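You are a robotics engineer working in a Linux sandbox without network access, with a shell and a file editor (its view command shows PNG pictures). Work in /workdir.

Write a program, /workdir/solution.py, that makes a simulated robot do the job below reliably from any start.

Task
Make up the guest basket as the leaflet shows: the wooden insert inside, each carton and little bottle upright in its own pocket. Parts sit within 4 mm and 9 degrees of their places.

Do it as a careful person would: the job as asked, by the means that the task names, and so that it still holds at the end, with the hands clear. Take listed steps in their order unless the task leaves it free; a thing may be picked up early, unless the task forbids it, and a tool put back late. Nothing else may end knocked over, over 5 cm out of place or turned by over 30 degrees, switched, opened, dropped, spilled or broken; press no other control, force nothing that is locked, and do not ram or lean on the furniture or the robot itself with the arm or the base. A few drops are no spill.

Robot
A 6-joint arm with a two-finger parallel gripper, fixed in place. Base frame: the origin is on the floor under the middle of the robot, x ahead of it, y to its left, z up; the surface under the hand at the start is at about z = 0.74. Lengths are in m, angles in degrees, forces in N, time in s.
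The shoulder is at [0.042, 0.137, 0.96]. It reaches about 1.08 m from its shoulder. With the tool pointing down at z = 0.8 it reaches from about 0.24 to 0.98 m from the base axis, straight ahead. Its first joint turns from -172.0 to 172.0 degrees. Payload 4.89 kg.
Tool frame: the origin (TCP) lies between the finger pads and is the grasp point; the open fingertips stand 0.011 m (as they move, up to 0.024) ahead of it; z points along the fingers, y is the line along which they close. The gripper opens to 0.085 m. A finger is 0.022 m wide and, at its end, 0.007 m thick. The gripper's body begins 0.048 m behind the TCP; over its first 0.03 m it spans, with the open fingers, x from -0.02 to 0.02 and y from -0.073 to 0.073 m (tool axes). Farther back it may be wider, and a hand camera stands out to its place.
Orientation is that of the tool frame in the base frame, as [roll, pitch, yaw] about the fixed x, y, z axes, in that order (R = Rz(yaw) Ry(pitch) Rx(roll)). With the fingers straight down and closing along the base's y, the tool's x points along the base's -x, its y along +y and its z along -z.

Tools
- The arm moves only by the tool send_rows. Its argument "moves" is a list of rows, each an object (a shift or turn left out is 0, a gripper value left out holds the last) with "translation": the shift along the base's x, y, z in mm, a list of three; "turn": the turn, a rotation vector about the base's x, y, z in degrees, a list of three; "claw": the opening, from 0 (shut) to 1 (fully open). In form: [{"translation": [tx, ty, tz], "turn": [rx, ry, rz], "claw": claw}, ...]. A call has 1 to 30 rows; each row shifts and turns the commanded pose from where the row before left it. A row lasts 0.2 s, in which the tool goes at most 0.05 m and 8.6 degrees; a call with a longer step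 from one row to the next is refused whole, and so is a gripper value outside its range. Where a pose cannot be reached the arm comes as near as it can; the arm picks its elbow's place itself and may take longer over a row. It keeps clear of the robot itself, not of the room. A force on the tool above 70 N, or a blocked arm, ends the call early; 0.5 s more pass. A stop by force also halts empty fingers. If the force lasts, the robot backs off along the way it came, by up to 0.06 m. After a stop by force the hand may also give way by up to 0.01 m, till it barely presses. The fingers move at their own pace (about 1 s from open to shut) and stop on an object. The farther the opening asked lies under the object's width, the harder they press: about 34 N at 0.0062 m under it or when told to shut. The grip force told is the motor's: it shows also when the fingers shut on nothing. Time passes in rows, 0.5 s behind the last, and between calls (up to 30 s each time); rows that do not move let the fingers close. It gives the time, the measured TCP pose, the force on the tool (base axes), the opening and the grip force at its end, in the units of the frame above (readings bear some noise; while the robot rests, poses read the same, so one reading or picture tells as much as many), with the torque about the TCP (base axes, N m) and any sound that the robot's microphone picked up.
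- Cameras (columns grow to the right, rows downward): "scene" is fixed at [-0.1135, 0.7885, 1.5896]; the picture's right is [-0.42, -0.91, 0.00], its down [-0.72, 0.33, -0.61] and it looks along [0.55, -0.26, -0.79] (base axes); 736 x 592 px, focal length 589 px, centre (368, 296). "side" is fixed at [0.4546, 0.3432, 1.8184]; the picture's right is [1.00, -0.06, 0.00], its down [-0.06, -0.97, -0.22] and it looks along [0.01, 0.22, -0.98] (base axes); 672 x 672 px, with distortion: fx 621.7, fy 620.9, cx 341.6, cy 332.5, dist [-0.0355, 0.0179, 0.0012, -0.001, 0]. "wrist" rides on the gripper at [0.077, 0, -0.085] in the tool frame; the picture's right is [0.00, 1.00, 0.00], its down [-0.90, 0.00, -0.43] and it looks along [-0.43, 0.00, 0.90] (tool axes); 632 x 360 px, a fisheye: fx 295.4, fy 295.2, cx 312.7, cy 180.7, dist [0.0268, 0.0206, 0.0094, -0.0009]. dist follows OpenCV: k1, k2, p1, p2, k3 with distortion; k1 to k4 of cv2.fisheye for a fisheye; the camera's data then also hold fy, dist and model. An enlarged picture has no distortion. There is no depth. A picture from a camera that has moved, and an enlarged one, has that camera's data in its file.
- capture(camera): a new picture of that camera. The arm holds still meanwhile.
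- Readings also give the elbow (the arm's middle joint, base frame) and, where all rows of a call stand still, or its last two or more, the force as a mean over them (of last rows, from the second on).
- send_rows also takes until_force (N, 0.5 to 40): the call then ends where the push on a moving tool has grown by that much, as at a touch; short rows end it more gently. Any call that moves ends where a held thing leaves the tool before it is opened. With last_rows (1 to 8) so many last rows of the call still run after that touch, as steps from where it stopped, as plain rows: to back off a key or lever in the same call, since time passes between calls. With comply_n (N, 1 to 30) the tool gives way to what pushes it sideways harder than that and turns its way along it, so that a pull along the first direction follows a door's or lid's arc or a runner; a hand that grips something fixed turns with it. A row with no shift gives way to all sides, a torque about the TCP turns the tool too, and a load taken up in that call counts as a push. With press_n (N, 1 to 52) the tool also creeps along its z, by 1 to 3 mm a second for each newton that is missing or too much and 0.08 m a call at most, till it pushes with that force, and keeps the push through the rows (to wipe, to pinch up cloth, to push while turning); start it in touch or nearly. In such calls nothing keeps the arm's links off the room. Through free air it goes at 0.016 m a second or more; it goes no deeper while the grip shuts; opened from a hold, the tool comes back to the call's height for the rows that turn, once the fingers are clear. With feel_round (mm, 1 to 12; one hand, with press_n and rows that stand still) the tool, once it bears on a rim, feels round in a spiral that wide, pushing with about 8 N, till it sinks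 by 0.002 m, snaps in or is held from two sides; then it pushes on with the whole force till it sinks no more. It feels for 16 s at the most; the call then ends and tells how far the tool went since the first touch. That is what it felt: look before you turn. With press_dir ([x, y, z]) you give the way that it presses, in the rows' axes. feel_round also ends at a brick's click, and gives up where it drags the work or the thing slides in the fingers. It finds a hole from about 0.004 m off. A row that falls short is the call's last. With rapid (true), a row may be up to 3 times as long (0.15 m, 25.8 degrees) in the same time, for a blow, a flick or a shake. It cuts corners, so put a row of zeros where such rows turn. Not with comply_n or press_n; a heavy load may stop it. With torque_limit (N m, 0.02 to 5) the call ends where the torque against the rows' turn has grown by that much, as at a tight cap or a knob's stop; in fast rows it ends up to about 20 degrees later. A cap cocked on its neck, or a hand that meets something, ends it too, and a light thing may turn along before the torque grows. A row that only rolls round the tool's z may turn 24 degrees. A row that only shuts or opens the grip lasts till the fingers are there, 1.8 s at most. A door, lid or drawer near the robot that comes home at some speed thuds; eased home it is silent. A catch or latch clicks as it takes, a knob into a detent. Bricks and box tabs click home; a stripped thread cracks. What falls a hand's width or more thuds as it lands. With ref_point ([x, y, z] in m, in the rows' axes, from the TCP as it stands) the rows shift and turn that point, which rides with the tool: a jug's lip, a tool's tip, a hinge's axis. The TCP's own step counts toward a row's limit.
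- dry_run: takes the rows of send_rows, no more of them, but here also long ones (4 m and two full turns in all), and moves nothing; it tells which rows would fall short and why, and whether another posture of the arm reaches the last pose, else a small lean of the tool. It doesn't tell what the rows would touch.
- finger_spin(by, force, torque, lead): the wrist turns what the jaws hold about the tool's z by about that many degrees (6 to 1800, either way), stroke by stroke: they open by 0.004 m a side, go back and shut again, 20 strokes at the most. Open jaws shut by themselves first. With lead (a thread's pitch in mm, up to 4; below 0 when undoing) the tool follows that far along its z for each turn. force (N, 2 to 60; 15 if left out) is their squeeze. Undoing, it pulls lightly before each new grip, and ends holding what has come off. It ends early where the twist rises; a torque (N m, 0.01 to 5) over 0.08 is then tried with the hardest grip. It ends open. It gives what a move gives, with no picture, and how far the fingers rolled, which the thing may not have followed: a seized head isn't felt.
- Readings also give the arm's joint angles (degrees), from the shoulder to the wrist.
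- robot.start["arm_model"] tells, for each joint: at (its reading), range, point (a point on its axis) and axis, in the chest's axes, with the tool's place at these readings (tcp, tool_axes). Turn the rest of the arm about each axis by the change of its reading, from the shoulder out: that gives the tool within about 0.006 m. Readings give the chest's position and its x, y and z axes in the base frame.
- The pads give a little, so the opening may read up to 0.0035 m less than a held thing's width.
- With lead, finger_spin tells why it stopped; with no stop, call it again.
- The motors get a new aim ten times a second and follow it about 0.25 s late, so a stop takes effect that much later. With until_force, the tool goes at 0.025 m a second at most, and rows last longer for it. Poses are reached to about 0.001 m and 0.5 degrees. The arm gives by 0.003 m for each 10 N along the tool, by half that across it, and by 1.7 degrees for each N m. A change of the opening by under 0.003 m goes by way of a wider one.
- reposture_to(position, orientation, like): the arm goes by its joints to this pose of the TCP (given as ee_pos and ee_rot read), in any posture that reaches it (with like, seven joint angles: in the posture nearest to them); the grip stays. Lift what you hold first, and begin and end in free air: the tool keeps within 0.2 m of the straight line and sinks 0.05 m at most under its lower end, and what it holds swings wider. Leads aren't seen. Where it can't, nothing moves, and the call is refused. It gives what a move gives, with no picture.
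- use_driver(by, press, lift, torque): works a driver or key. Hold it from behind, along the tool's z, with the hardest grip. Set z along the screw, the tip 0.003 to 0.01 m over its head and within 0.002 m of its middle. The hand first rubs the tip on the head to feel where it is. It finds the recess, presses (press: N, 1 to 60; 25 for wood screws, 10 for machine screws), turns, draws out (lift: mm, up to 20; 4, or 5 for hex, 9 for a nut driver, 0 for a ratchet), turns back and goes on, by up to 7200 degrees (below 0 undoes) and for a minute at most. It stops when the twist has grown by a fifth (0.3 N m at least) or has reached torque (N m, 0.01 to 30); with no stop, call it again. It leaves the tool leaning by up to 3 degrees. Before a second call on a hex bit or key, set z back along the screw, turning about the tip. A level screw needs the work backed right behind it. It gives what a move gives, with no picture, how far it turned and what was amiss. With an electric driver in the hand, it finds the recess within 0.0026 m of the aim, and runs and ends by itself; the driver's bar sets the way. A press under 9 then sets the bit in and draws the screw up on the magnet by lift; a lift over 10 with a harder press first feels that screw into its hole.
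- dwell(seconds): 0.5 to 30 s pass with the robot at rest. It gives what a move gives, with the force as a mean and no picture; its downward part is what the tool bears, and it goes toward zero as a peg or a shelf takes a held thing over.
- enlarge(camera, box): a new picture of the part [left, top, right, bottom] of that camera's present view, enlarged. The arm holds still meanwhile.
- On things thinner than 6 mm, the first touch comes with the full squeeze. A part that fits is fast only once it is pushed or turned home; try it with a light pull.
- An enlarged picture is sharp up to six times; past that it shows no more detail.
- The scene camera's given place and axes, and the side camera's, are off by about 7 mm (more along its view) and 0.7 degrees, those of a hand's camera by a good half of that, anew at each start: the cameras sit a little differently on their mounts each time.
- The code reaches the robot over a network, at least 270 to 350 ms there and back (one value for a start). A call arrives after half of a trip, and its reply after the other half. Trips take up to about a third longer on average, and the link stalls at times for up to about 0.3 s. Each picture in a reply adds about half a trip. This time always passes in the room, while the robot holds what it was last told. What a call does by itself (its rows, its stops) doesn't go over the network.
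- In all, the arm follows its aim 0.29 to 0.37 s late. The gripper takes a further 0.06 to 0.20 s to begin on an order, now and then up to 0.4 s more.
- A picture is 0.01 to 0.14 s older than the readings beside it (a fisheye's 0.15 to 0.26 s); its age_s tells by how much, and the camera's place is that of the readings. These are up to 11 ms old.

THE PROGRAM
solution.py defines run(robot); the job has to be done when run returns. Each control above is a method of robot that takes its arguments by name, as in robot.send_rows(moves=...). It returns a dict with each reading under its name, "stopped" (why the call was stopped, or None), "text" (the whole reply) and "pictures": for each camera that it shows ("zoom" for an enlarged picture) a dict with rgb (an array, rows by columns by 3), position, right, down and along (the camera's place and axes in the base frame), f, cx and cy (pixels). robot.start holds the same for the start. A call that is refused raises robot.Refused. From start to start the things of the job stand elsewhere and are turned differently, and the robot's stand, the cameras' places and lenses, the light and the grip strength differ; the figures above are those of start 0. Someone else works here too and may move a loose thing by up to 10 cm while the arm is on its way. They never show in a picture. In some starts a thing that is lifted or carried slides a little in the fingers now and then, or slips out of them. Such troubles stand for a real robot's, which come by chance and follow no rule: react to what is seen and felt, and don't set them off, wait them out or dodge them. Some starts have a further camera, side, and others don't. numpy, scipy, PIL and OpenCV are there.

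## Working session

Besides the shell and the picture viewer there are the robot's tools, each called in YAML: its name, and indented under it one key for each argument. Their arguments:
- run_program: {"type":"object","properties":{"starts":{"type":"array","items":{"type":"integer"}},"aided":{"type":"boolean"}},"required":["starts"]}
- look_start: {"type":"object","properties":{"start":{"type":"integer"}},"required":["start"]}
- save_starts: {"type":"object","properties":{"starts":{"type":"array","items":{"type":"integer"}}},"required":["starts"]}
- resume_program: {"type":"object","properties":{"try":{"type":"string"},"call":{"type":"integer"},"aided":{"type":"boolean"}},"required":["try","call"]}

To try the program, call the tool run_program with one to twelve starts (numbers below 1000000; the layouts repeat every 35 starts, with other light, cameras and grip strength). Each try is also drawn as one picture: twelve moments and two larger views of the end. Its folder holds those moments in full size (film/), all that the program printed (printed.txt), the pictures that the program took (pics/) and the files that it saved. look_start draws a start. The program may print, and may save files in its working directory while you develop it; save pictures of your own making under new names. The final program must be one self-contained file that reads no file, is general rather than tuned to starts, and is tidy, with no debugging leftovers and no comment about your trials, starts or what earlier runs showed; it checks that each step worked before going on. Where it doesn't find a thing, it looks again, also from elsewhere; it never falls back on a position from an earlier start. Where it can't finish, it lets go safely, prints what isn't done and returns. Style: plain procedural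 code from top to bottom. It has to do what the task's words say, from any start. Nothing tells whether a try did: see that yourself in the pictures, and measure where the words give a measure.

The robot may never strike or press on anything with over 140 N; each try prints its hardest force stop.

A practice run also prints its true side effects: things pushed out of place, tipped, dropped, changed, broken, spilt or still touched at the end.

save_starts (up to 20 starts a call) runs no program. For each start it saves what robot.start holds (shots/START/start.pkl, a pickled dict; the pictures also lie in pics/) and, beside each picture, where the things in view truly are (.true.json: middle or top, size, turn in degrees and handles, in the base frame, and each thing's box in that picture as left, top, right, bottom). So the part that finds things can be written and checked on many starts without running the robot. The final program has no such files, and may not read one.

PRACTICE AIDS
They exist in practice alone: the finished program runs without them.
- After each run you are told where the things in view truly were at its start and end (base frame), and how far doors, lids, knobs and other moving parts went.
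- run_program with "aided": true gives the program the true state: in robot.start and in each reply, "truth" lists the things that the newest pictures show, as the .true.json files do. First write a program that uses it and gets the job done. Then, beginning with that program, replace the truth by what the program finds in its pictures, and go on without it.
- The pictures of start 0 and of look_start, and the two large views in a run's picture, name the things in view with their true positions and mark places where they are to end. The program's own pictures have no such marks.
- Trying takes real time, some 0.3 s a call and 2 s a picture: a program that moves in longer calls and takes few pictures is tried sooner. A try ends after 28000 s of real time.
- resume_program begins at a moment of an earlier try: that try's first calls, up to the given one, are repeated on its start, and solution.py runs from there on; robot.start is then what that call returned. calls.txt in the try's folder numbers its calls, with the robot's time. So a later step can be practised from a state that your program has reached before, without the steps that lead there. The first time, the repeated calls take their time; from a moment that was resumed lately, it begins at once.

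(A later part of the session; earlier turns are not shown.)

```bash
cd /workdir && cat src/c_camera.py src/c2_looks.py src/c3_fit.py
```

```text
# ---------------------------------------------------------------- the cameras

MOUNT = frame((77, 0, -84.5), (0, -25.5, 0)) @ frame(turn=(0, 0, 90))  # the hand's camera, as built
MOUNT_DOUBTS = {"wrist": np.diag([4, 4, 4, 0.4, 0.4, 0.4]), "scene": np.diag([10, 10, 15, 0.8, 0.8, 0.8])}


def given_pose(picture):
    pose = frame(np.array(picture["position"]) * 1000)
    pose[:3, :3] = Rotation.from_matrix(np.stack([picture[axis] for axis in ("right", "down", "along")], 1)).as_matrix()
    return pose


def enlarged(source, box):
    reply = state["robot"].enlarge(camera=source, box=[int(value) for value in box])
    return make_view(source, reply["pictures"]["zoom"])


def wrist_view():
    rows, columns = state["robot"].start["pictures"]["wrist"]["rgb"].shape[:2]
    return enlarged("wrist", [(columns - rows) / 2, 0, (columns + rows) / 2, rows])


def scene_view(points=None):
    """The scene camera's picture: all of it, or enlarged round these points."""
    whole = state["robot"].start["pictures"]["scene"]
    rows, columns = whole["rgb"].shape[:2]
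    if points is None:
        return enlarged("scene", [0, 0, columns, rows])
    lens = {"f": whole["f"], "centre": np.array([whole["cx"], whole["cy"]])}
    pixels = pixels_of(lens, moved(inverse(state["mounts"]["scene"]), points))
    half = min(max(62, np.ptp(pixels, axis=0).max() / 2 + 15), rows / 2)
    centre = np.clip((pixels.min(axis=0) + pixels.max(axis=0)) / 2, half, (columns - half, rows - half))
    return enlarged("scene", [*(centre - half), *(centre + half)])


def make_view(source, picture):
    view = {"source": source, "tool": state["tool"], "held": state["held"], "f": picture["f"],
            "centre": np.array([picture["cx"], picture["cy"]]) - 0.5, "tones": tones(source, picture["rgb"]),
            "soft": cv2.GaussianBlur(picture["rgb"].astype(np.float32), (0, 0), 0.7)}
    view["clear"] = clear_of_robot(view, picture["rgb"].shape[:2])
    return view


def camera(view):
    mount = state["mounts"][view["source"]]
    return view["tool"] @ mount if view["source"] == "wrist" else mount


def pixels_of(view, local):
    return local[..., :2] / np.maximum(local[..., 2:], 5.0) * view["f"] + view["centre"]


def project(view, points):
    return pixels_of(view, moved(inverse(camera(view)), points))


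def clear_of_robot(view, shape):
    """The part of a picture that the robot doesn't cover."""
    mask = np.ones(shape, np.uint8)
    parts = [moved(view["tool"], skin(solid, 8)[0]) for solid in hand_solids(state["opening"], fingertip(state["opening"]))]
    if view["source"] == "wrist":
        parts = parts[:11]
    elif joints(view["tool"]) is not None:
        ring = 65 * circle(16) @ camera(view)[:3, :3].T
        parts += [centre + ring for centre in arm_points(view["tool"])]
    for points in parts:
        local = moved(inverse(camera(view)), points)
        if (local[:, 2] > 20).any():
            cv2.fillConvexPoly(mask, cv2.convexHull(np.round(pixels_of(view, local[local[:, 2] > 20])).astype(np.int32)), 0)
    mask[[0, -1]] = mask[:, [0, -1]] = 0
    return cv2.erode(mask, np.ones((7, 7), np.uint8))


def lookup(image, pixels):
    rows, columns = image.shape[:2]
    spots = np.round(pixels).astype(int)
    return image[np.clip(spots[..., 1], 0, rows - 1), np.clip(spots[..., 0], 0, columns - 1)]


def in_sight(view, points, skip=()):
    """Which points lie in the picture with nothing known in front of them."""
    seen = lookup(view["clear"], project(view, points)) > 0
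    things = dict(world, **({view["held"]: view["tool"] @ state["grip"]} if view["held"] else {}))
    ways = unit(camera(view)[:3, 3] - points)
    for name, pose in things.items():
        passing = np.linalg.norm(np.cross(middle(name, pose) - points, ways), axis=1) < extent(name)
        tested = np.flatnonzero(seen & passing)
        if name in skip or not len(tested):
            continue
        rays = points[tested, None] + ways[tested, None] * np.arange(2, 260, 5.0)[:, None]
        seen[tested] = depth_outside(name, pose, rays.reshape(-1, 3)).reshape(len(tested), -1).min(axis=1) > -0.3
    return seen


def aimed(point, azimuth, elevation, range_=0.0, roll=0.0):
    """The tool's pose that has the hand's camera look at a point, from the given direction and range."""
    eye = frame(point, (0, 0, azimuth)) @ frame(turn=(0, elevation - 90, 0)) @ frame((0, 0, range_))
    return eye @ DOWN @ frame(turn=(0, 0, 90 + roll)) @ inverse(MOUNT)


def look(points, range_, earlier=()):
    """The earlier views and one more, from a clear place unlike theirs that shows most of these points."""
    centre, now = points.mean(axis=0), joints(state["tool"])
    trial = {"source": "wrist", "tool": state["tool"], "held": None, "f": 110.0, "centre": np.array([75.0, 75.0])}
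    trial["clear"] = clear_of_robot(trial, (150, 150))
    options = []
    for turn, elevation, farther in product(range(-150, 151, 30), (82, 68, 54), (0, 1)):
        tool = aimed(centre, heading(centre - AXIS) + turn, elevation, range_ + 90 * farther)
        if not reachable(tool) or underside(tool) < TABLE + 25 or gap(*moving_points(tool)) < 15:
            continue
        alike = sum(max(0, 1 - size(turn_between(tool, view["tool"])) / 70) for view in earlier)
        hidden = 1 - in_sight(dict(trial, tool=tool), points).mean()
        effort = np.abs(joints(tool) - now).max() / 400 + abs(joints(tool)[5]) / 900
        options.append((2 * hidden + alike + effort + abs(elevation - 68) / 200 + farther / 2, len(options), tool))
    for _, _, tool in sorted(options)[:8]:
        if travel(tool):
            return [*earlier, wrist_view()]
    return list(earlier)


# ---------------------------------------------------------------- what things look like

# Each colour as logarithms against the table's white: its range of brightness, its palest and its
# deepest tint (red over green, green over blue), and how far a tint may stray from those.
COLOURS = {
    "white": (-1.0, 0.5, 0.0, 0.0, 0.04, 0.09, 0.05), "cream": (-0.7, 0.2, 0.035, 0.13, 0.06, 0.22, 0.035),
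    "dark": (-4.0, -1.15, 0.0, -0.02, 0.24, 0.31, 0.09), "black": (-4.0, -0.8, 0.0, -0.02, 0.07, 0.1, 0.07),
    "blue": (-1.8, -0.2, -0.2, -0.25, -0.4, -0.5, 0.12), "teal": (-2.0, -0.3, -0.35, 0.0, -0.9, 0.03, 0.12),
    "red": (-1.9, -0.3, 0.55, 0.12, 0.9, 0.28, 0.1), "green": (-2.4, -0.5, -0.09, 0.35, -0.16, 1.2, 0.12),
    "pink": (-2.1, -0.2, 0.3, -0.08, 0.6, -0.09, 0.1), "orange": (-2.2, -0.3, 0.3, 0.5, 0.44, 1.4, 0.06),
    "wood": (-1.4, -0.3, 0.15, 0.17, 0.21, 0.33, 0.05), "cane": (-1.6, -0.2, 0.17, 0.42, 0.28, 1.0, 0.07),
    "handle": (-1.2, -0.1, 0.12, 0.32, 0.18, 0.52, 0.05), "print": (-4.0, -0.55, 0.0, 0.0, 0.2, 0.3, 0.2)}
DOTS = {"green": (-26.35, -13.4, -64.65, -32.9), "pink": (-9.3, -28.0, -22.95, -68.9),
        "orange": (9.3, -28.0, 22.95, -68.9), "white": (26.35, -13.4, 64.65, -32.9)}
DRAWINGS = [(-150, 193, 30), (-50, 193, 30), (50, 193, 30), (149, 193, 30), (-27, 58, 36), (125, 65, 52)]


def tones(source, rgb):
    """Each pixel's brightness and tint against the table's white."""
    logs = np.log(cv2.GaussianBlur(rgb.astype(np.float32), (0, 0), 0.8) + 6)
    found = np.dstack([logs.mean(axis=2), logs[..., 0] - logs[..., 1], logs[..., 1] - logs[..., 2]])
    dimmest = logs.min(axis=2)
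    low, high = np.percentile(dimmest, (88, 97))
    white = np.median(found[(dimmest >= low) & (dimmest <= high)], axis=0)
    state["casts"][source].append(white[1:])
    return found - np.float32([white[0], *np.median(state["casts"][source], axis=0)])


def likeness(view, colour):
    """How well each pixel goes with a colour, from 0 to 1."""
    if colour not in view:
        low, high, *tints, stray = COLOURS[colour]
        light, tint = view["tones"][..., 0], view["tones"][..., 1:] - np.float32(tints[:2])
        deeper = np.float32(tints[2:]) - np.float32(tints[:2])
        tint -= np.clip(tint @ deeper / (deeper @ deeper), 0, 1)[..., None] * deeper
        off = (tint ** 2).sum(axis=2) / stray ** 2 + (light - np.clip(light, low, high)) ** 2 / 0.3 ** 2
        view[colour] = (1 / (1 + off ** 2)).astype(np.float16)
    return view[colour]


@lru_cache(None)
def painted(name):
    """A thing as boxes and rods, each with its colour; the one that tells it apart comes first."""
    if name in BOTTLES:
        parts = [(rod(12.0, (0.7, 40.3)), BOTTLES[name]), (rod(11.5, (40.3, 54.3)), "black")]
        return parts[::-1] if BOTTLES[name] == "white" else parts
    if name in CARTONS:
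        colour, width, depth, height = CARTONS[name]
        section = (-width / 2, width / 2), (-depth / 2, depth / 2)
        return [(block(*section, (height - BAND, height)), colour), (block(*section, (0, height - BAND)), "dark")]
    if name == "insert":
        return [(rod(79, (0, INSERT_TOP)), "wood")]
    if name == "basket":
        return [(handle, "handle") for handle in solids(name)[1:]]
    return [(solids(name)[0], "white")]


def edge(points, face, beyond, outward, along):
    """Rows for points on an edge, which shows where its face is seen and the face beyond it is not."""
    return np.stack(np.broadcast_arrays(points, face, beyond, outward, along), axis=-2).reshape(-1, 5, 3)


def crease(points, face, beyond):
    face, beyond = np.broadcast_arrays(face, beyond)
    return edge(points, face, beyond, unit(face + beyond), unit(np.cross(face, beyond)))


def stripe(points, face, outward):
    return edge(points, face, -np.asarray(face), outward, np.cross(face, outward))


def flanks(centres, first, second, radius, facets):
    """The edges of a round bar, as those of one with many facets."""
    def normal(angles):
        return first[:, None] * np.cos(angles)[:, None] + second[:, None] * np.sin(angles)[:, None]

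    angles, half = np.arange(facets) * 2 * np.pi / facets, np.pi / facets
    points = centres[:, None] + radius * normal(angles)
    return np.vstack([crease(points, normal(angles + s), normal(angles - s)) for s in (-half, half)])


def spaced(half, spacing):
    count = max(2, round(2 * half / spacing))
    return ((np.arange(count) + 0.5) / count * 2 - 1)[:, None] * half


def edges_of(solid, spacing, facets):
    kind, pose, half = solid
    x, y, z = axes = np.eye(3)
    rows = []
    if kind == "box":
        for i, j, k in permutations(range(3)):
            for face, beyond in product((axes[i], -axes[i]), (axes[j], -axes[j])):
                rows.append(crease((face + beyond) * half + spaced(half[k], spacing) * axes[k], face, beyond))
    else:
        ring = circle(max(10, round(2 * np.pi * half[0] / spacing)))
        for end in (z, -z):
            rows += [crease(ring * half[0] + end * half, *pair) for pair in ((end, ring), (ring, end))]
        rows.append(flanks(spaced(half[2], spacing) * z, x[None], y[None], half[0], facets))
    rows = np.vstack(rows) @ pose[:3, :3].T
    rows[:, 0] += pose[:3, 3]
    return rows


@lru_cache(None)
def edges(name, fine):
    """All of a thing's edges, as (colour on their inner side, rows)."""
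    spacing = (2.5 if fine else 7) * max(1, extent(name) / 60) ** 0.6
    facets, up, found = 32 if fine else 8, np.array([0, 0, 1.0]), []
    for solid, colour in painted(name):
        rows = edges_of(solid, spacing, facets)
        for other, _ in painted(name):
            if other is not solid:
                rows = rows[distance(other, rows[:, 0] + rows[:, 1] - rows[:, 2]) > 0]
                joined = distance(other, rows[:, 0] - rows[:, 1] + rows[:, 2]) < 0
                rows[joined, 0] -= rows[joined, 1] * np.maximum(distance(other, rows[joined, 0]), 0)[:, None]
                rows[joined] = stripe(rows[joined, 0], rows[joined, 1], rows[joined, 2])
        found.append((colour, rows))
    ring = circle(16 if fine else 4)
    if name == "insert":
        for colour, (x, y, outer_x, outer_y) in DOTS.items():
            found.append((colour, np.vstack([stripe(ring * 5.5 + (x, y, INSERT_TOP), up, ring),
                                             stripe(ring * 4.5 + (outer_x, outer_y, INSERT_TOP), up, ring)])))
    if name == "basket":
        ring = circle(120 if fine else 32)
        rows = flanks(ring * 104.5 + 58 * up, ring, up[None], 5.5, facets // 2 + 4)
        found = [("handle", np.vstack([rows for _, rows in found])),
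                 ("cane", rows[np.hypot(rows[:, 0, 0], rows[:, 0, 1]) > 106])]
    if name == "leaflet":
        board, ring = frame(turn=(LEAFLET_SLOPE, 0, 0))[:3, :3], circle(8)
        rows = [stripe(ring * radius + (x, y, 1), up, ring) for x, y, radius in DRAWINGS]
        found = found if fine else [("print", np.vstack(rows) @ board.T)] + found
    return found


# ---------------------------------------------------------------- fitting a thing's edges to pictures

def dots(a, b):
    return np.einsum("...i,...i->...", a, b)


def grazing(rows):
    """The sine of the angle under which a flat face is too thin and too glossy to show its colour."""
    return 0.2 * (dots(rows[:, 1], rows[:, 2]) < 0.1)


def sampled(image, pixels):
    return cv2.remap(image, pixels.astype(np.float32), None, cv2.INTER_LINEAR, borderMode=cv2.BORDER_REPLICATE)


def edges_seen(name, pose, view, reach):
    """For each point of a thing's edges that should show, the likeliest edges in the picture near it."""
    groups = edges(name, True)
    rows = np.vstack([rows for _, rows in groups]) @ pose[:3, :3].T
    group = np.concatenate([np.full(len(rows), index) for index, (_, rows) in enumerate(groups)])
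    rows[:, 0] += pose[:3, 3]
    sight = unit(camera(view)[:3, 3] - rows[:, 0])
    used = (dots(sight, rows[:, 1]) > grazing(rows) / 2) & (dots(sight, rows[:, 2]) <= grazing(rows) / 2)
    used &= (np.abs(dots(sight, rows[:, 3])) < 0.97) & (np.abs(dots(sight, rows[:, 4])) < 0.96)
    outline = used.sum()
    used[used] = in_sight(view, rows[used, 0], skip=(name,))
    if used.sum() < 4:
        return None
    points, outward, along, group = rows[used, 0], rows[used, 3], rows[used, 4], group[used]
    pixels = project(view, points)
    along = unit(project(view, points + 0.1 * along) - pixels)
    across = along[:, ::-1] * (1, -1)
    across *= np.sign(dots(across, project(view, points + 0.1 * outward) - pixels))[:, None]
    local = moved(inverse(camera(view)), points)
    scale = view["f"] / local[:, 2]

    steps = np.arange(-1, 2 * int(min(34, reach * np.median(scale) + 5)) + 2)
    steps = steps - steps.mean()
    lines = pixels[:, None] + across[:, None] * steps[:, None]
    profile = sum(sampled(view["soft"], lines + along[:, None] * side) for side in (-1.5, 0, 1.5)) / 3
    slope = np.linalg.norm(profile[:, 2:] - profile[:, :-2], axis=2)
    before, here, after = slope[:, :-2], slope[:, 1:-1], slope[:, 2:]
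    offsets = steps[2:-2] + np.clip((after - before) / (2 * (2 * here - before - after) + 1e-6), -0.5, 0.5)
    contrast = here / (np.linalg.norm(profile[:, 2:-2], axis=2) + 30)
    inside, outside = np.zeros((2, *here.shape))
    for index, (colour, _) in enumerate(groups):
        mine = group == index
        inside[mine] = lookup(likeness(view, colour), lines[mine, 2:-2] - 2.5 * across[mine, None])
        outside[mine] = lookup(likeness(view, colour), lines[mine, 2:-2] + 2.5 * across[mine, None])
    weights = (here > before) & (here >= after) & (lookup(view["clear"], lines[:, 2:-2]) > 0)
    weights = weights * contrast ** 2 / (contrast ** 2 + 0.07 ** 2) * (0.12 + 0.88 * inside) * (1 - 0.65 * outside)
    best = np.argsort(-weights, axis=1)[:, :4]
    rate = np.c_[across, -dots(across, local[:, :2]) / local[:, 2]] * scale[:, None]
    return {"points": points, "local": local, "rate": rate, "world rate": rate @ camera(view)[:3, :3].T,
            "scale": scale, "share": [len(points) / outline], "offsets": np.take_along_axis(offsets, best, 1),
            "weights": np.take_along_axis(weights, best, 1)}


def fit(name, pose, views, pivot, spread, reach, calibrating=False):
    """Move a thing till its edges lie on those in the pictures. Gives the pose and the edges found there.

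    The spread tells how far it may be off, along and about the pivot's axes. When calibrating, the
    one camera that took the pictures moves on its mount as well, within the doubt that is left about its place.
    """
    doubt, total = np.diag([*spread, *np.zeros(6)]), np.zeros(12)
    source = views[0]["source"]
    if calibrating:
        doubt[6:, 6:] = state["doubts"][source]
    normal = np.eye(12)
    for blur in (reach, reach / 2, reach / 4, 0.3, 0):
        seen = [found for found in (edges_seen(name, pose, view, 2 * blur) for view in views) if found]
        seen = {key: np.concatenate([found[key] for found in seen]) for key in seen[0]} if seen else None
        if not seen or not blur:
            break
        rate, arm = seen["world rate"] @ pivot[:3, :3], moved(inverse(pivot), seen["points"])
        slopes = np.c_[rate, np.radians(np.cross(arm, rate)),
                       -seen["rate"], -np.radians(np.cross(seen["local"], seen["rate"]))] @ doubt
        step = np.zeros(12)
        for width in np.geomspace(blur, blur / 2, 6):
            sigma = np.hypot(width * seen["scale"], 0.7)[:, None]
            odds = seen["weights"] * np.exp(-((seen["offsets"] - (slopes @ step)[:, None]) / sigma) ** 2 / 2)
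            odds /= (odds.sum(axis=1, keepdims=True) + 0.06) * 3 * sigma ** 2
            normal = (slopes * odds.sum(axis=1)[:, None]).T @ slopes + np.eye(12)
            step = np.linalg.solve(normal, slopes.T @ (odds * seen["offsets"]).sum(axis=1) - total)
        total += step
        step = doubt @ step
        pose = pivot @ frame(step[:3], step[3:6]) @ inverse(pivot) @ pose
        state["mounts"][source] = state["mounts"][source] @ frame(step[6:9], step[9:])
    if calibrating:
        state["doubts"][source] = doubt[6:, 6:] @ np.linalg.cholesky(np.linalg.inv(normal)[6:, 6:])
    return pose, seen


def support(seen):
    """The share of a thing's edges that the pictures bear out."""
    if seen is None:
        return 0.0
    near = np.abs(seen["offsets"]) < 1 + 0.5 * seen["scale"][:, None]
    return float(np.minimum((seen["weights"] * near).max(axis=1) / 0.3, 1).mean())
```

```bash
cd /workdir && cat src/c4_find.py src/d_plan.py
```

```text
# ---------------------------------------------------------------- finding things

LEVEL, LOOSE, GRIPPED = np.array([1, 1, 0, 0, 0, 1]), np.ones(6), np.array([1, 0.1, 1, 0.1, 1.5, 0.1])
PLAUSIBLE, CONVINCING = 0.5, 0.66  # ratings


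def scores(name, poses, views):
    """How well the colours in the pictures go with each of many poses; for one alone, hidden parts are left out."""
    inset, total = 3.0 * max(1, extent(name) / 100), 0
    for colour, rows in edges(name, False):
        points, face, beyond, outward, _ = rows.astype(np.float32).transpose(1, 0, 2)
        gain, count = np.zeros((2, len(poses)))
        for view in views:
            local = (inverse(camera(view)) @ poses).astype(np.float32)
            eyes = -np.einsum("nij,ni->nj", local[:, :3, :3], local[:, :3, 3])
            least = np.linalg.norm(eyes, axis=1)[:, None] * grazing(rows)
            owner, row = np.nonzero((eyes @ face.T - dots(points, face) > least) &
                                    (eyes @ beyond.T - dots(points, beyond) <= least))
            places = (local[:, :3, :3] @ points.T + local[:, :3, 3:])[owner, :, row]
            across = (local[:, :3, :3] @ outward.T)[owner, :, row]
            across -= places * (dots(across, places) / dots(places, places))[:, None]
            inner, outer = (pixels_of(view, places + side * unit(across)) for side in (-inset, inset))
            shown = lookup(view["clear"], inner) * (places[:, 2] > 20)
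            if len(poses) == 1:
                shown = shown * in_sight(view, moved(camera(view), places), skip=(name,))
            step = lookup(view["tones"], inner) - lookup(view["tones"], outer)
            match = lookup(likeness(view, colour), inner) * (1 - 0.4 * lookup(likeness(view, colour), outer))
            gain += np.bincount(owner, shown * match * (1 - 0.02 / (dots(step, step) + 0.025)), len(poses))
            count += np.bincount(owner, shown, len(poses))
        total += np.sqrt((gain + 1) / (count + 4))
    return (total / len(edges(name, False))) ** 2


def best_first(name, poses, views):
    marks = [scores(name, poses[first:first + 1000], views) for first in range(0, len(poses), 1000)]
    return poses[np.argsort(-np.concatenate(marks))]


def frames(shifts, turns):
    poses = np.tile(np.eye(4), (len(turns), 1, 1))
    poses[:, :3, :3] = Rotation.from_rotvec(turns, degrees=True).as_matrix()
    poses[:, :3, 3] = shifts
    return poses


def climb(name, poses, views, spread, pivot=None):
    """Improve each pose by trying others near it. Gives them best first."""
    random = np.random.default_rng(0)
    pivots = np.array([frame(middle(name, pose)) if pivot is None else pivot for pose in poses])
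    for scale in np.geomspace(1, 0.25, 7):
        steps = random.normal(size=(10 * np.count_nonzero(spread), 6)) * spread * scale
        steps[0] = 0
        tried = pivots[:, None] @ frames(steps[:, :3], steps[:, 3:]) @ (np.linalg.inv(pivots) @ poses)[:, None]
        marks = scores(name, tried.reshape(-1, 4, 4), views).reshape(len(poses), -1)
        poses = tried[np.arange(len(poses)), marks.argmax(axis=1)]
    return poses[np.argsort(-marks.max(axis=1))]


def landmarks(name):
    """The patches by which a thing is spotted: colour, middle and radius."""
    if name == "basket":
        return [("cane", np.array([0, 0, 25.0]), 100.0)]
    if name == "leaflet":
        x, y, radius = DRAWINGS[-1]
        return [("print", moved(frame(turn=(LEAFLET_SLOPE, 0, 0)), (x, y, 0)), radius)]
    return [(colour, centre[:3, 3], np.sort(half)[1:].mean()) for (_, centre, half), colour in painted(name)
            if colour not in ("white", "dark")]


def spots(view, colour, radius):
    """The directions in which a picture shows patches of this colour and size."""
    eye = camera(view)
    radius *= view["f"] * max(0.5, -eye[2, 2]) / max(80, eye[2, 3] - TABLE - 30)
    shrink = max(1, radius / 5)
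    image = likeness(view, colour).astype(np.float32) * view["clear"]
    image = cv2.resize(image, None, fx=1 / shrink, fy=1 / shrink, interpolation=cv2.INTER_AREA)
    near, far = (cv2.GaussianBlur(image, (0, 0), part * radius / shrink) for part in (0.5, 1.5))
    blobs = near - 0.8 * far
    rows, columns = np.nonzero((blobs >= cv2.dilate(blobs, np.ones((5, 5)))) & (blobs > 0.08))
    best = np.argsort(-blobs[rows, columns])[:16]
    pixels = (np.c_[columns, rows][best] + 0.5) * shrink - 0.5
    return np.c_[(pixels - view["centre"]) / view["f"], np.ones(len(best))] @ eye[:3, :3].T


def at_heights(view, ray, heights):
    eye = camera(view)[:3, 3]
    return eye + ray * ((heights - eye[2]) / min(ray[2], -1e-3))[:, None]


def mismatch(name, a, b):
    """How far two poses of a thing are apart, its symmetries aside: (mm, degrees)."""
    turn = lean(a, b) if name in BOTTLES else min(size(turn_between(a @ spin, b)) for spin in symmetries(name))
    return size(middle(name, a) - middle(name, b)), turn


def distinct(name, poses, count, within):
    chosen, turn = [], np.degrees(1.5 * within / min(extent(name), 60))
    for pose in poses[:40 * count]:
        if len(chosen) < count and not any(np.less(mismatch(name, pose, other), (within, turn)).all() for other in chosen):
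            chosen.append(pose)
    return np.array(chosen)


def possible(name, poses):
    """Those of many poses that have a thing within reach, over the table and not inside another."""
    _, centre, half = solids(name)[0]
    middles = (poses @ centre)[:, :3, 3]
    fine = np.hypot(middles[:, 0] - AXIS[0], middles[:, 1]) < 1400
    if name == "insert" and "basket" in world:
        fine &= depth_outside("basket", world["basket"], poses[:, :3, 3]) > -3
    if name in POCKETS:
        fine &= middles[:, 2] - np.abs(poses[:, 2, 2]) * half[2] > TABLE - 5
        for other in set(world) - {name}:
            fine &= depth_outside(other, world[other], middles) > (0 if other == "insert" else half.min() - 3)
    return poses[fine]


def level_guesses(name, views):
    """Poses, standing or lying on the table, that put one of a thing's landmarks on a like patch in a picture."""
    stances = np.array([frame((0, 0, TABLE), (0, 0, spin)) @ rest for rest in resting(name)
                        for spin in range(0, 1 if name in BOTTLES and rest[2, 2] ** 2 > 0.5 else 360,
                                          10 if extent(name) > 60 else 20)])
    found = [np.zeros((0, 4, 4))]
    if name == "insert" and "basket" in world:
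        found.append(home(name) @ frames((0, 0, 0), np.outer(np.arange(0, 360, 10), (0, 0, 1))))
    for view, (colour, centre, radius) in product(views, landmarks(name)):
        marks = stances[:, :3, :3] @ centre + stances[:, :3, 3]
        heights, level = np.unique(np.round(marks[:, 2]), return_inverse=True)
        for ray in spots(view, colour, radius):
            places, poses = at_heights(view, ray, heights), stances.copy()
            poses[:, :2, 3] += (places[level] - marks)[:, :2]
            found.append(poses[in_sight(view, places, skip=(name,))[level]])
    return np.vstack(found)


def loose_guesses(name, views):
    """Poses turned every way, with a landmark at a place where several pictures show its colour."""
    found = [np.zeros((0, 4, 4))]
    turned = frames((0, 0, 0), Rotation.random(150 if name in BOTTLES else 2500, 0).as_rotvec(degrees=True))
    for colour, centre, radius in landmarks(name):
        heights = TABLE + np.arange(8, 100 + extent(name), 6)
        places = [at_heights(view, ray, heights) for view in views for ray in spots(view, colour, radius)]
        if not places:
            continue
        places, agreed = np.vstack(places), 0
        for view in views:
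            patch = moved(camera(view), circle(7) * radius / 2) - camera(view)[:3, 3]
            match = lookup(likeness(view, colour), project(view, places[:, None] + patch)).mean(axis=1)
            agreed += np.where(in_sight(view, places, skip=(name,)), match - 0.3, 0)
        chosen = []
        for place in places[np.argsort(-agreed)[:300]]:
            if len(chosen) < (12 if name in BOTTLES else 5) and all(size(place - other) > radius * 0.7 for other in chosen):
                chosen.append(place)
                found.append(frame(place) @ turned @ frame(-centre))
    return np.vstack(found)


def rated(name, pose, views, freedom, reach, pivot=None):
    """A pose fitted to the pictures, how well they bear it out and how much of the thing they show."""
    pose, seen = fit(name, pose, views, frame(middle(name, pose)) if pivot is None else pivot, freedom * reach, reach)
    share = max(seen["share"]) if seen else 0.0
    rating = (0.6 * support(seen) + 0.4 * scores(name, pose[None], views)[0]) * min(1, 0.6 + share)
    return {"pose": pose, "rating": rating, "share": share}


def candidates(name, views, guesses, freedom):
    """The few guesses that go best with the pictures, improved and rated."""
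    rough, poses = max(5, extent(name) / 8), possible(name, guesses)
    for _ in range(2 if freedom is LOOSE else 1):
        if not len(poses):
            return []
        poses = distinct(name, best_first(name, poses, views), 14, rough)
        poses = climb(name, poses, views, freedom * (rough, rough, rough, 8, 8, 8))
        if freedom is LOOSE and name not in BOTTLES:
            spins = frames((0, 0, 0), np.outer(np.arange(0, 360, 12), (0, 0, 1)))
            poses = best_first(name, (poses[:5, None] @ spins).reshape(-1, 4, 4), views)
        poses = possible(name, poses)
    found = [rated(name, pose, views, freedom, rough * 0.7) for pose in distinct(name, poses, 5, rough)]
    return [option for option in found if len(possible(name, option["pose"][None]))]


def is_level(name, pose):
    """Whether a thing rests flat on the table or, the insert, on the basket's floor."""
    heights = (TABLE, TABLE + BASKET_FLOOR) if name == "insert" else (TABLE,)
    return any(np.allclose(pose[2], rest[2] + (0, 0, 0, height), atol=1e-3)
               for rest, height in product(resting(name), heights))


def riders(name):
    """The things that are in the basket or on the insert."""
    if name not in ("basket", "insert") or name not in world:
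        return []
    radius = 95 if name == "basket" else 70
    return [other for other in set(world) - {"leaflet", "basket", name}
            if size(moved(inverse(world[name]), middle(other, world[other]))[:2]) < radius]


def observe(name, views, least=PLAUSIBLE):
    """Find a thing in the pictures, first where it is thought to be. True if they show it."""
    options, before = [], world.get(name)
    if before is None and name in POCKETS and "insert" in world:
        options.append(rated(name, home(name), views, LOOSE, 2.5))
    if before is not None:
        options.append(rated(name, before, views, LEVEL if is_level(name, before) else LOOSE, 4))
        options[0]["rating"] += 0.04
    searches = [(level_guesses, LEVEL)] + [(loose_guesses, LOOSE)] * (name not in ("leaflet", "basket") and len(views) > 1)
    for guesses, freedom in searches:
        if max([0] + [option["rating"] for option in options]) < CONVINCING:
            found = candidates(name, views, guesses(name, views), freedom)
            options += [dict(option, rating=option["rating"] - 0.04 * (freedom is LOOSE)) for option in found]
    best = max(options, key=lambda option: option["rating"], default={"rating": 0})
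    note("observe", name, options, best)
    if best["rating"] < least:
        return False
    pose = best["pose"]
    if before is not None:
        pose = min((pose @ spin for spin in symmetries(name)), key=lambda spun: size(turn_between(spun, before)))
        for other in riders(name):
            world[other] = pose @ inverse(before) @ world[other]
    world[name] = pose
    return True


def notice_changes(views, skip=()):
    """Find anew what the pictures should show in its old place but don't. True if something has moved."""
    changed = False
    for name in [name for name in THINGS if name in world and name not in skip]:
        seen = rated(name, world[name], views, LEVEL if is_level(name, world[name]) else LOOSE, 3)
        if seen["share"] > 0.5 and seen["rating"] < PLAUSIBLE:
            changed |= observe(name, views, CONVINCING)
    return changed


def observe_grip(views):
    """Find the held thing, which may have slid and pivoted in the fingers. True if the pictures show it."""
    name, pose = state["held"], state["tool"] @ state["grip"]
    pivot = state["tool"] @ frame((0, 0, fingertip(state["opening"]) - 12))
    options = [rated(name, pose, views, GRIPPED, 4, pivot)]
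    options[0]["rating"] += 0.02
    steps = np.array(list(product(range(-12, 13, 6), [0], range(-6, 19, 6), [0], range(-80, 81, 4), [0])), float)
    tried = pivot @ frames(steps[:, :3], steps[:, 3:]) @ inverse(pivot) @ pose
    tried = climb(name, distinct(name, best_first(name, tried, views), 4, 4), views, np.array([2, 0, 2, 0, 2, 0]), pivot)
    options += [rated(name, start, views, GRIPPED, 3, pivot) for start in distinct(name, tried, 3, 3)]
    if max(option["rating"] for option in options) < CONVINCING:
        tried = climb(name, np.array([option["pose"] for option in options]), views, np.array([3, 2, 3, 12, 6, 12]), pivot)
        options += [rated(name, start, views, LOOSE, 3, pivot) for start in tried[:2]]
        for option in options[-2:]:
            option["rating"] -= 0.06
    best = max(options, key=lambda option: option["rating"])
    note("grip", name, options, best)
    if best["rating"] >= PLAUSIBLE:
        state["grip"] = inverse(state["tool"]) @ best["pose"]
    return best["rating"] >= PLAUSIBLE


def calibrate(views, names, reach):
    """Correct one camera's place: the hand's by the way things move between views, the other by where they are."""
    source = views[0]["source"]
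    riding, state["doubts"][source] = source == "wrist", MOUNT_DOUBTS[source]
    for name in names:
        if name in world and is_level(name, world[name]):
            pose = fit(name, world[name], views, world[name], LEVEL * (5 if riding else 0.3), reach, True)[0]
            world[name] = pose if riding else world[name]


def calibrate_scene(view):
    """Find the scene camera's place from the things that the hand's camera has found."""
    shifts = []
    for name in {"basket", "insert", *CARTONS} & set(world):
        grid = np.array(list(product(range(-40, 41, 5), range(-40, 41, 5), [0])), float)
        shifts.append(scores(name, frames(grid, 0 * grid) @ world[name], [view]))
    if shifts:
        state["mounts"]["scene"] = shifted(state["mounts"]["scene"], -grid[np.sum(shifts, axis=0).argmax()])
    for reach in (8, 3):
        calibrate([view], ["insert", "basket", *CARTONS, *BOTTLES], reach)


# ---------------------------------------------------------------- choosing a grasp

PICK_PLAYS, PLACE_PLAYS = (13, 7, 4.5), (8, 3.5)  # how much wider than a thing the fingers may stand
STAND_OFF = 30.0  # the length of the last, slow stretch to a grasp
DEAD_END = 25.0  # the cost of a stop on the table from which a thing can't go straight home
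weighed = {}  # how the hand fits at the poses tried since the things were last seen


@lru_cache(None)
def grasps(name):
    """Ways to hold a thing: (cost, width, the tool's pose in the thing's frame), cheapest first."""
    if name == "insert":
        sides = [(0, 19.0, frame((0, 12, 0), (0, 0, spin))) for spin in range(0, 360, 15)]
        levels, reaches = [(0, 55)], [(0, 9), (0.5, 6)]
    elif name in BOTTLES:
        sides = [(0, 23.6, frame())]
        levels, reaches = [(0, 46), (1, 36), (2, 26)], [(0, 9), (0.3, 5), (1, 1)]
    else:
        _, width, depth, height = CARTONS[name]
        offsets = (0,) if is_long(name) else (0, -7, 7, -14, 14)
        sides = [(abs(x) / 20, depth, frame((x, 0, 0))) for x in offsets] + [(1, width, frame(turn=(0, 0, 90)))]
        levels = [(0, height - 10), (0.5, height - 22), (2, height / 2)]
        if is_long(name):
            levels = [(0, height - 22), (0.3, height - 36), (0.6, height - 50), (1, height - 10), (2, height / 2)]
        reaches = [(0, 9), (0.3, 6), (0.6, 1.5), (0.8, -1.8)]
    found = []
    for side_cost, width, side in sides:
        for tilt in (0, 15, 30, 45, 60, 75, 90, 135, -15, -30, -45, -90):
            for level_cost, level in levels:
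                for reach_cost, reach in reaches:
                    grasp = side @ frame((0, 0, level), (0, -tilt, 0)) @ DOWN @ frame((0, 0, reach - fingertip(width)))
                    found.append((side_cost + level_cost + reach_cost + abs(tilt) / 20 + (tilt < 0), width, grasp))
    return sorted(found, key=lambda way: way[0])


@lru_cache(None)
def pinches(name):
    """Ways to hold a thing by any two opposite sides and from any direction, for when it lies awkwardly."""
    kind, centre, half = solids(name)[0]
    random, found = np.random.default_rng(0), []
    for axis, turn in ((1, (0, 0, 0)), (0, (0, 0, 90)), (2, (90, 0, 0))):
        face = (half - 4) * (1 - np.eye(3)[axis]) * ((0.7, 0.7, 0) if kind == "rod" and axis == 2 else
                                                    (0, 0, 1) if kind == "rod" else 1)
        for _ in range(2400 // len(symmetries(name)) if half[axis] < 38 else 0):
            contact, aside, reach = random.uniform(-face, face), random.uniform(-6, 6), random.uniform(3, 12)
            grasp = centre @ frame(contact, turn) @ frame(turn=(0, random.uniform(0, 360), 0))
            found.append((size(contact) / 20 + abs(aside) / 6 + 6 / reach, 2 * half[axis],
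                          grasp @ frame((aside, 0, reach - fingertip(2 * half[axis])))))
    return sorted(found, key=lambda way: way[0])


@lru_cache(None)
def symmetries(name):
    period = 360 if name in ("insert", "leaflet") else 15 if name in BOTTLES else 180
    return [frame(turn=(0, 0, spin)) for spin in range(0, 360, period)]


def hand_fit(name, pose, tool, width, plays):
    """How well the hand gets to a thing at this pose, with what opening and which way back; None if it can't."""
    if tool[2, 2] > -0.45 or not reachable(tool) or not reachable(raised(tool, 110)):
        return None
    angles = joints(tool)
    strain = abs(angles[5]) / 150 + max(0, 35 - angles[2]) / 20 + max(0, abs(angles[4] - 90) - 45) / 15
    for rank, play in enumerate(plays):
        points, margins = robot_points(tool, width + play, width)
        if (points[:, 2] - margins).min() < TABLE + 1.2 or gap_to(name, pose, points, margins) < 0.7:
            return None
        room = gap(points, margins, skip=(name,))
        for slanted, back in enumerate((UP, -tool[:3, 2]) if room > 1 else ()):
            shifts = np.vstack([np.outer((0.25, 0.55, 1), back * STAND_OFF), back * STAND_OFF + np.outer((22, 50), UP)])
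            swept = (points[::2] + shifts[:, None]).reshape(-1, 3), np.tile(margins[::2], len(shifts))
            if min(gap_to(name, pose, *swept), gap(*swept, skip=(name,))) > 0.7:
                return {"cost": strain + rank ** 2 + max(0, 9 - room) / 3 + 2 * slanted, "tool": tool, "pose": pose,
                        "opening": width + play, "back": back * STAND_OFF, "roll": angles[5]}
    return None


def hand_fits(name, pose, way, plays):
    """The fits of one way of holding a thing at this pose, over the thing's symmetries."""
    _, width, grasp = way
    key = (pose.tobytes(), grasp.tobytes(), plays)
    if key not in weighed:
        fits = [hand_fit(name, pose @ spin, pose @ spin @ grasp, width, plays) for spin in symmetries(name)]
        weighed[key] = [fit for fit in fits if fit]
    return weighed[key]


def plan_move(name, start, goals, ways, limit=np.inf):
    """The best of the ways to take a thing from its start to one of the goals, given as (cost, pose)."""
    best = None
    for way, (goal_cost, goal) in product(ways, goals):
        if way[0] + goal_cost >= limit:
            continue
        places = hand_fits(name, goal, way, PLACE_PLAYS)
        for pick, place in product(places and hand_fits(name, start, way, PICK_PLAYS), places):
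            cost = way[0] + goal_cost + pick["cost"] + place["cost"] + abs(pick["roll"] - place["roll"]) / 300
            if cost < limit:
                limit = cost
                best = dict(pick, name=name, width=way[1], grasp=inverse(start) @ pick["tool"], goal=goal, cost=cost)
    return best


def plan_place(goals):
    """How best to set the held thing down at one of the goals, as it sits in the fingers now."""
    weighed.clear()
    way = (0, state["width"], inverse(state["grip"]))
    fits = [dict(fit, goal=goal, cost=fit["cost"] + cost + (size(turn_between(state["tool"], fit["tool"])) > 8))
            for cost, goal in goals for fit in hand_fits(state["held"], goal, way, PLACE_PLAYS)]
    return min(fits, key=lambda fit: fit["cost"], default=None)


def home(name):
    if name == "insert":
        return raised(world["basket"], BASKET_FLOOR)
    return world["insert"] @ frame((*POCKETS[name], POCKET_FLOOR))


def home_goals(name):
    """The poses in which a thing may be set down in its place, as far as nothing is in their way."""
    pose = home(name)
    goals = [(0, pose)]
    if name == "insert":
        away = unit(pose[:3, 3] * (1, 1, 0))
        goals = [(2 * (1 - goal[:3, 1] @ away), goal) for goal in (pose, pose @ frame(turn=(0, 0, 180)))]
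    if is_long(name):
        # Leant outward within its pocket's play, a long carton leaves room for a finger beside its neighbour.
        outward = np.sign(POCKETS[name][0])
        goals.append((1.5, pose @ frame((0, 0, 11), (0, 3.5 * outward, 0)) @ frame((0, 0, -10))))
    skip = [name, "insert", "basket"] + (riders(name) if name == "insert" else [])
    return [(cost, goal) for cost, goal in goals
            if all(gap(moved(raised(goal, height), hull(name)), skip=skip) > 1 for height in (0, 40, 80))]


def resting(name):
    """The ways in which a thing can rest on a level surface, with its middle over the origin."""
    if name not in POCKETS:
        return [frame()]
    half = solids(name)[0][2]
    poses = [frame(), frame((0, half[2], half[1]), (90, 0, 0))]
    if name in CARTONS:
        poses.append(frame((-half[2], 0, half[0]), (0, 90, 0)))
    return poses + [frame((0, 0, 2 * half[2]), (180, 0, 0))]


def free_spots(name, here):
    """Places on the table, among those where things stood, that are roomy and in easy reach."""
    outline = cv2.convexHull(np.array(state["ground"], np.float32))
    low, high = outline.min(axis=(0, 1)), outline.max(axis=(0, 1))
    spots = np.array([(x, y, TABLE + 30) for x, y in product(np.arange(low[0], high[0], 30), np.arange(low[1], high[1], 30))
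                      if cv2.pointPolygonTest(outline, (float(x), float(y)), False) >= 0
                      and 420 < np.hypot(x - AXIS[0], y) < 830]).reshape(-1, 3)
    rooms = np.min([depth_outside(other, pose, spots) for other, pose in world.items() if other != name], axis=0)
    rooms -= min(extent(name), 80)
    chosen = []
    for index in np.argsort(np.linalg.norm(spots - here, axis=1) / 4 - np.minimum(rooms, 100)):
        if rooms[index] > 15 and all(size(spots[index] - other) > 80 for other in chosen):
            chosen.append(spots[index])
    return [spot - 30 * UP for spot in chosen[:5]]


def stops(name, spot):
    """The poses in which a thing can rest at a spot, each with the cost of taking it home from there."""
    goals, homes = [], home_goals(name) if {"basket", "insert"} <= {*world, name} else []
    for rest in resting(name)[1:3] if is_long(name) else resting(name):
        for spin in range(0, 1 if name in BOTTLES and rest[2, 2] ** 2 > 0.5 else 360, 30):
            goal = frame(spot, (0, 0, heading(spot - AXIS) + spin)) @ rest
            if gap(moved(goal, hull(name)), skip=(name,)) > 15:
                onward = plan_move(name, goal, homes, grasps(name), 13)
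                goals.append((onward["cost"] if onward else DEAD_END, goal))
    return goals


def plan_detour(name, needed):
    """A move to a free spot: one from which the thing can go home or, if it is needed anyway, any."""
    start = world[name]
    for kind in (grasps, pinches):
        ways = [way for way in kind(name) if hand_fits(name, start, way, PICK_PLAYS)]
        for spot in free_spots(name, middle(name, start)) if ways else []:
            goals = stops(name, spot)
            plan = (needed or any(cost < DEAD_END for cost, _ in goals)) and plan_move(name, start, goals, ways)
            if plan:
                return dict(plan, homeward=False)
    return None


def plan_next(name, due):
    """The next move for a thing: home if that is due and can be done, else to a better place on the table."""
    weighed.clear()
    plan = due and plan_move(name, world[name], home_goals(name), grasps(name))
    return dict(plan, homeward=True) if plan else plan_detour(name, not due or name in riders("basket"))


def plan_clearing(name, due):
    """A move that takes another thing out of this one's way."""
    places = np.array([middle(name, world[name]), middle(name, home(name))])
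    near = sorted((depth_outside(other, world[other], places).min(), other) for other in set(POCKETS) & set(world) - {name})
    for _, other in near[:4]:
        pose = world.pop(other)
        helps = plan_next(name, due)
        world[other] = pose
        weighed.clear()
        plan = helps and plan_detour(other, True)
        if plan:
            return plan
    return None
```

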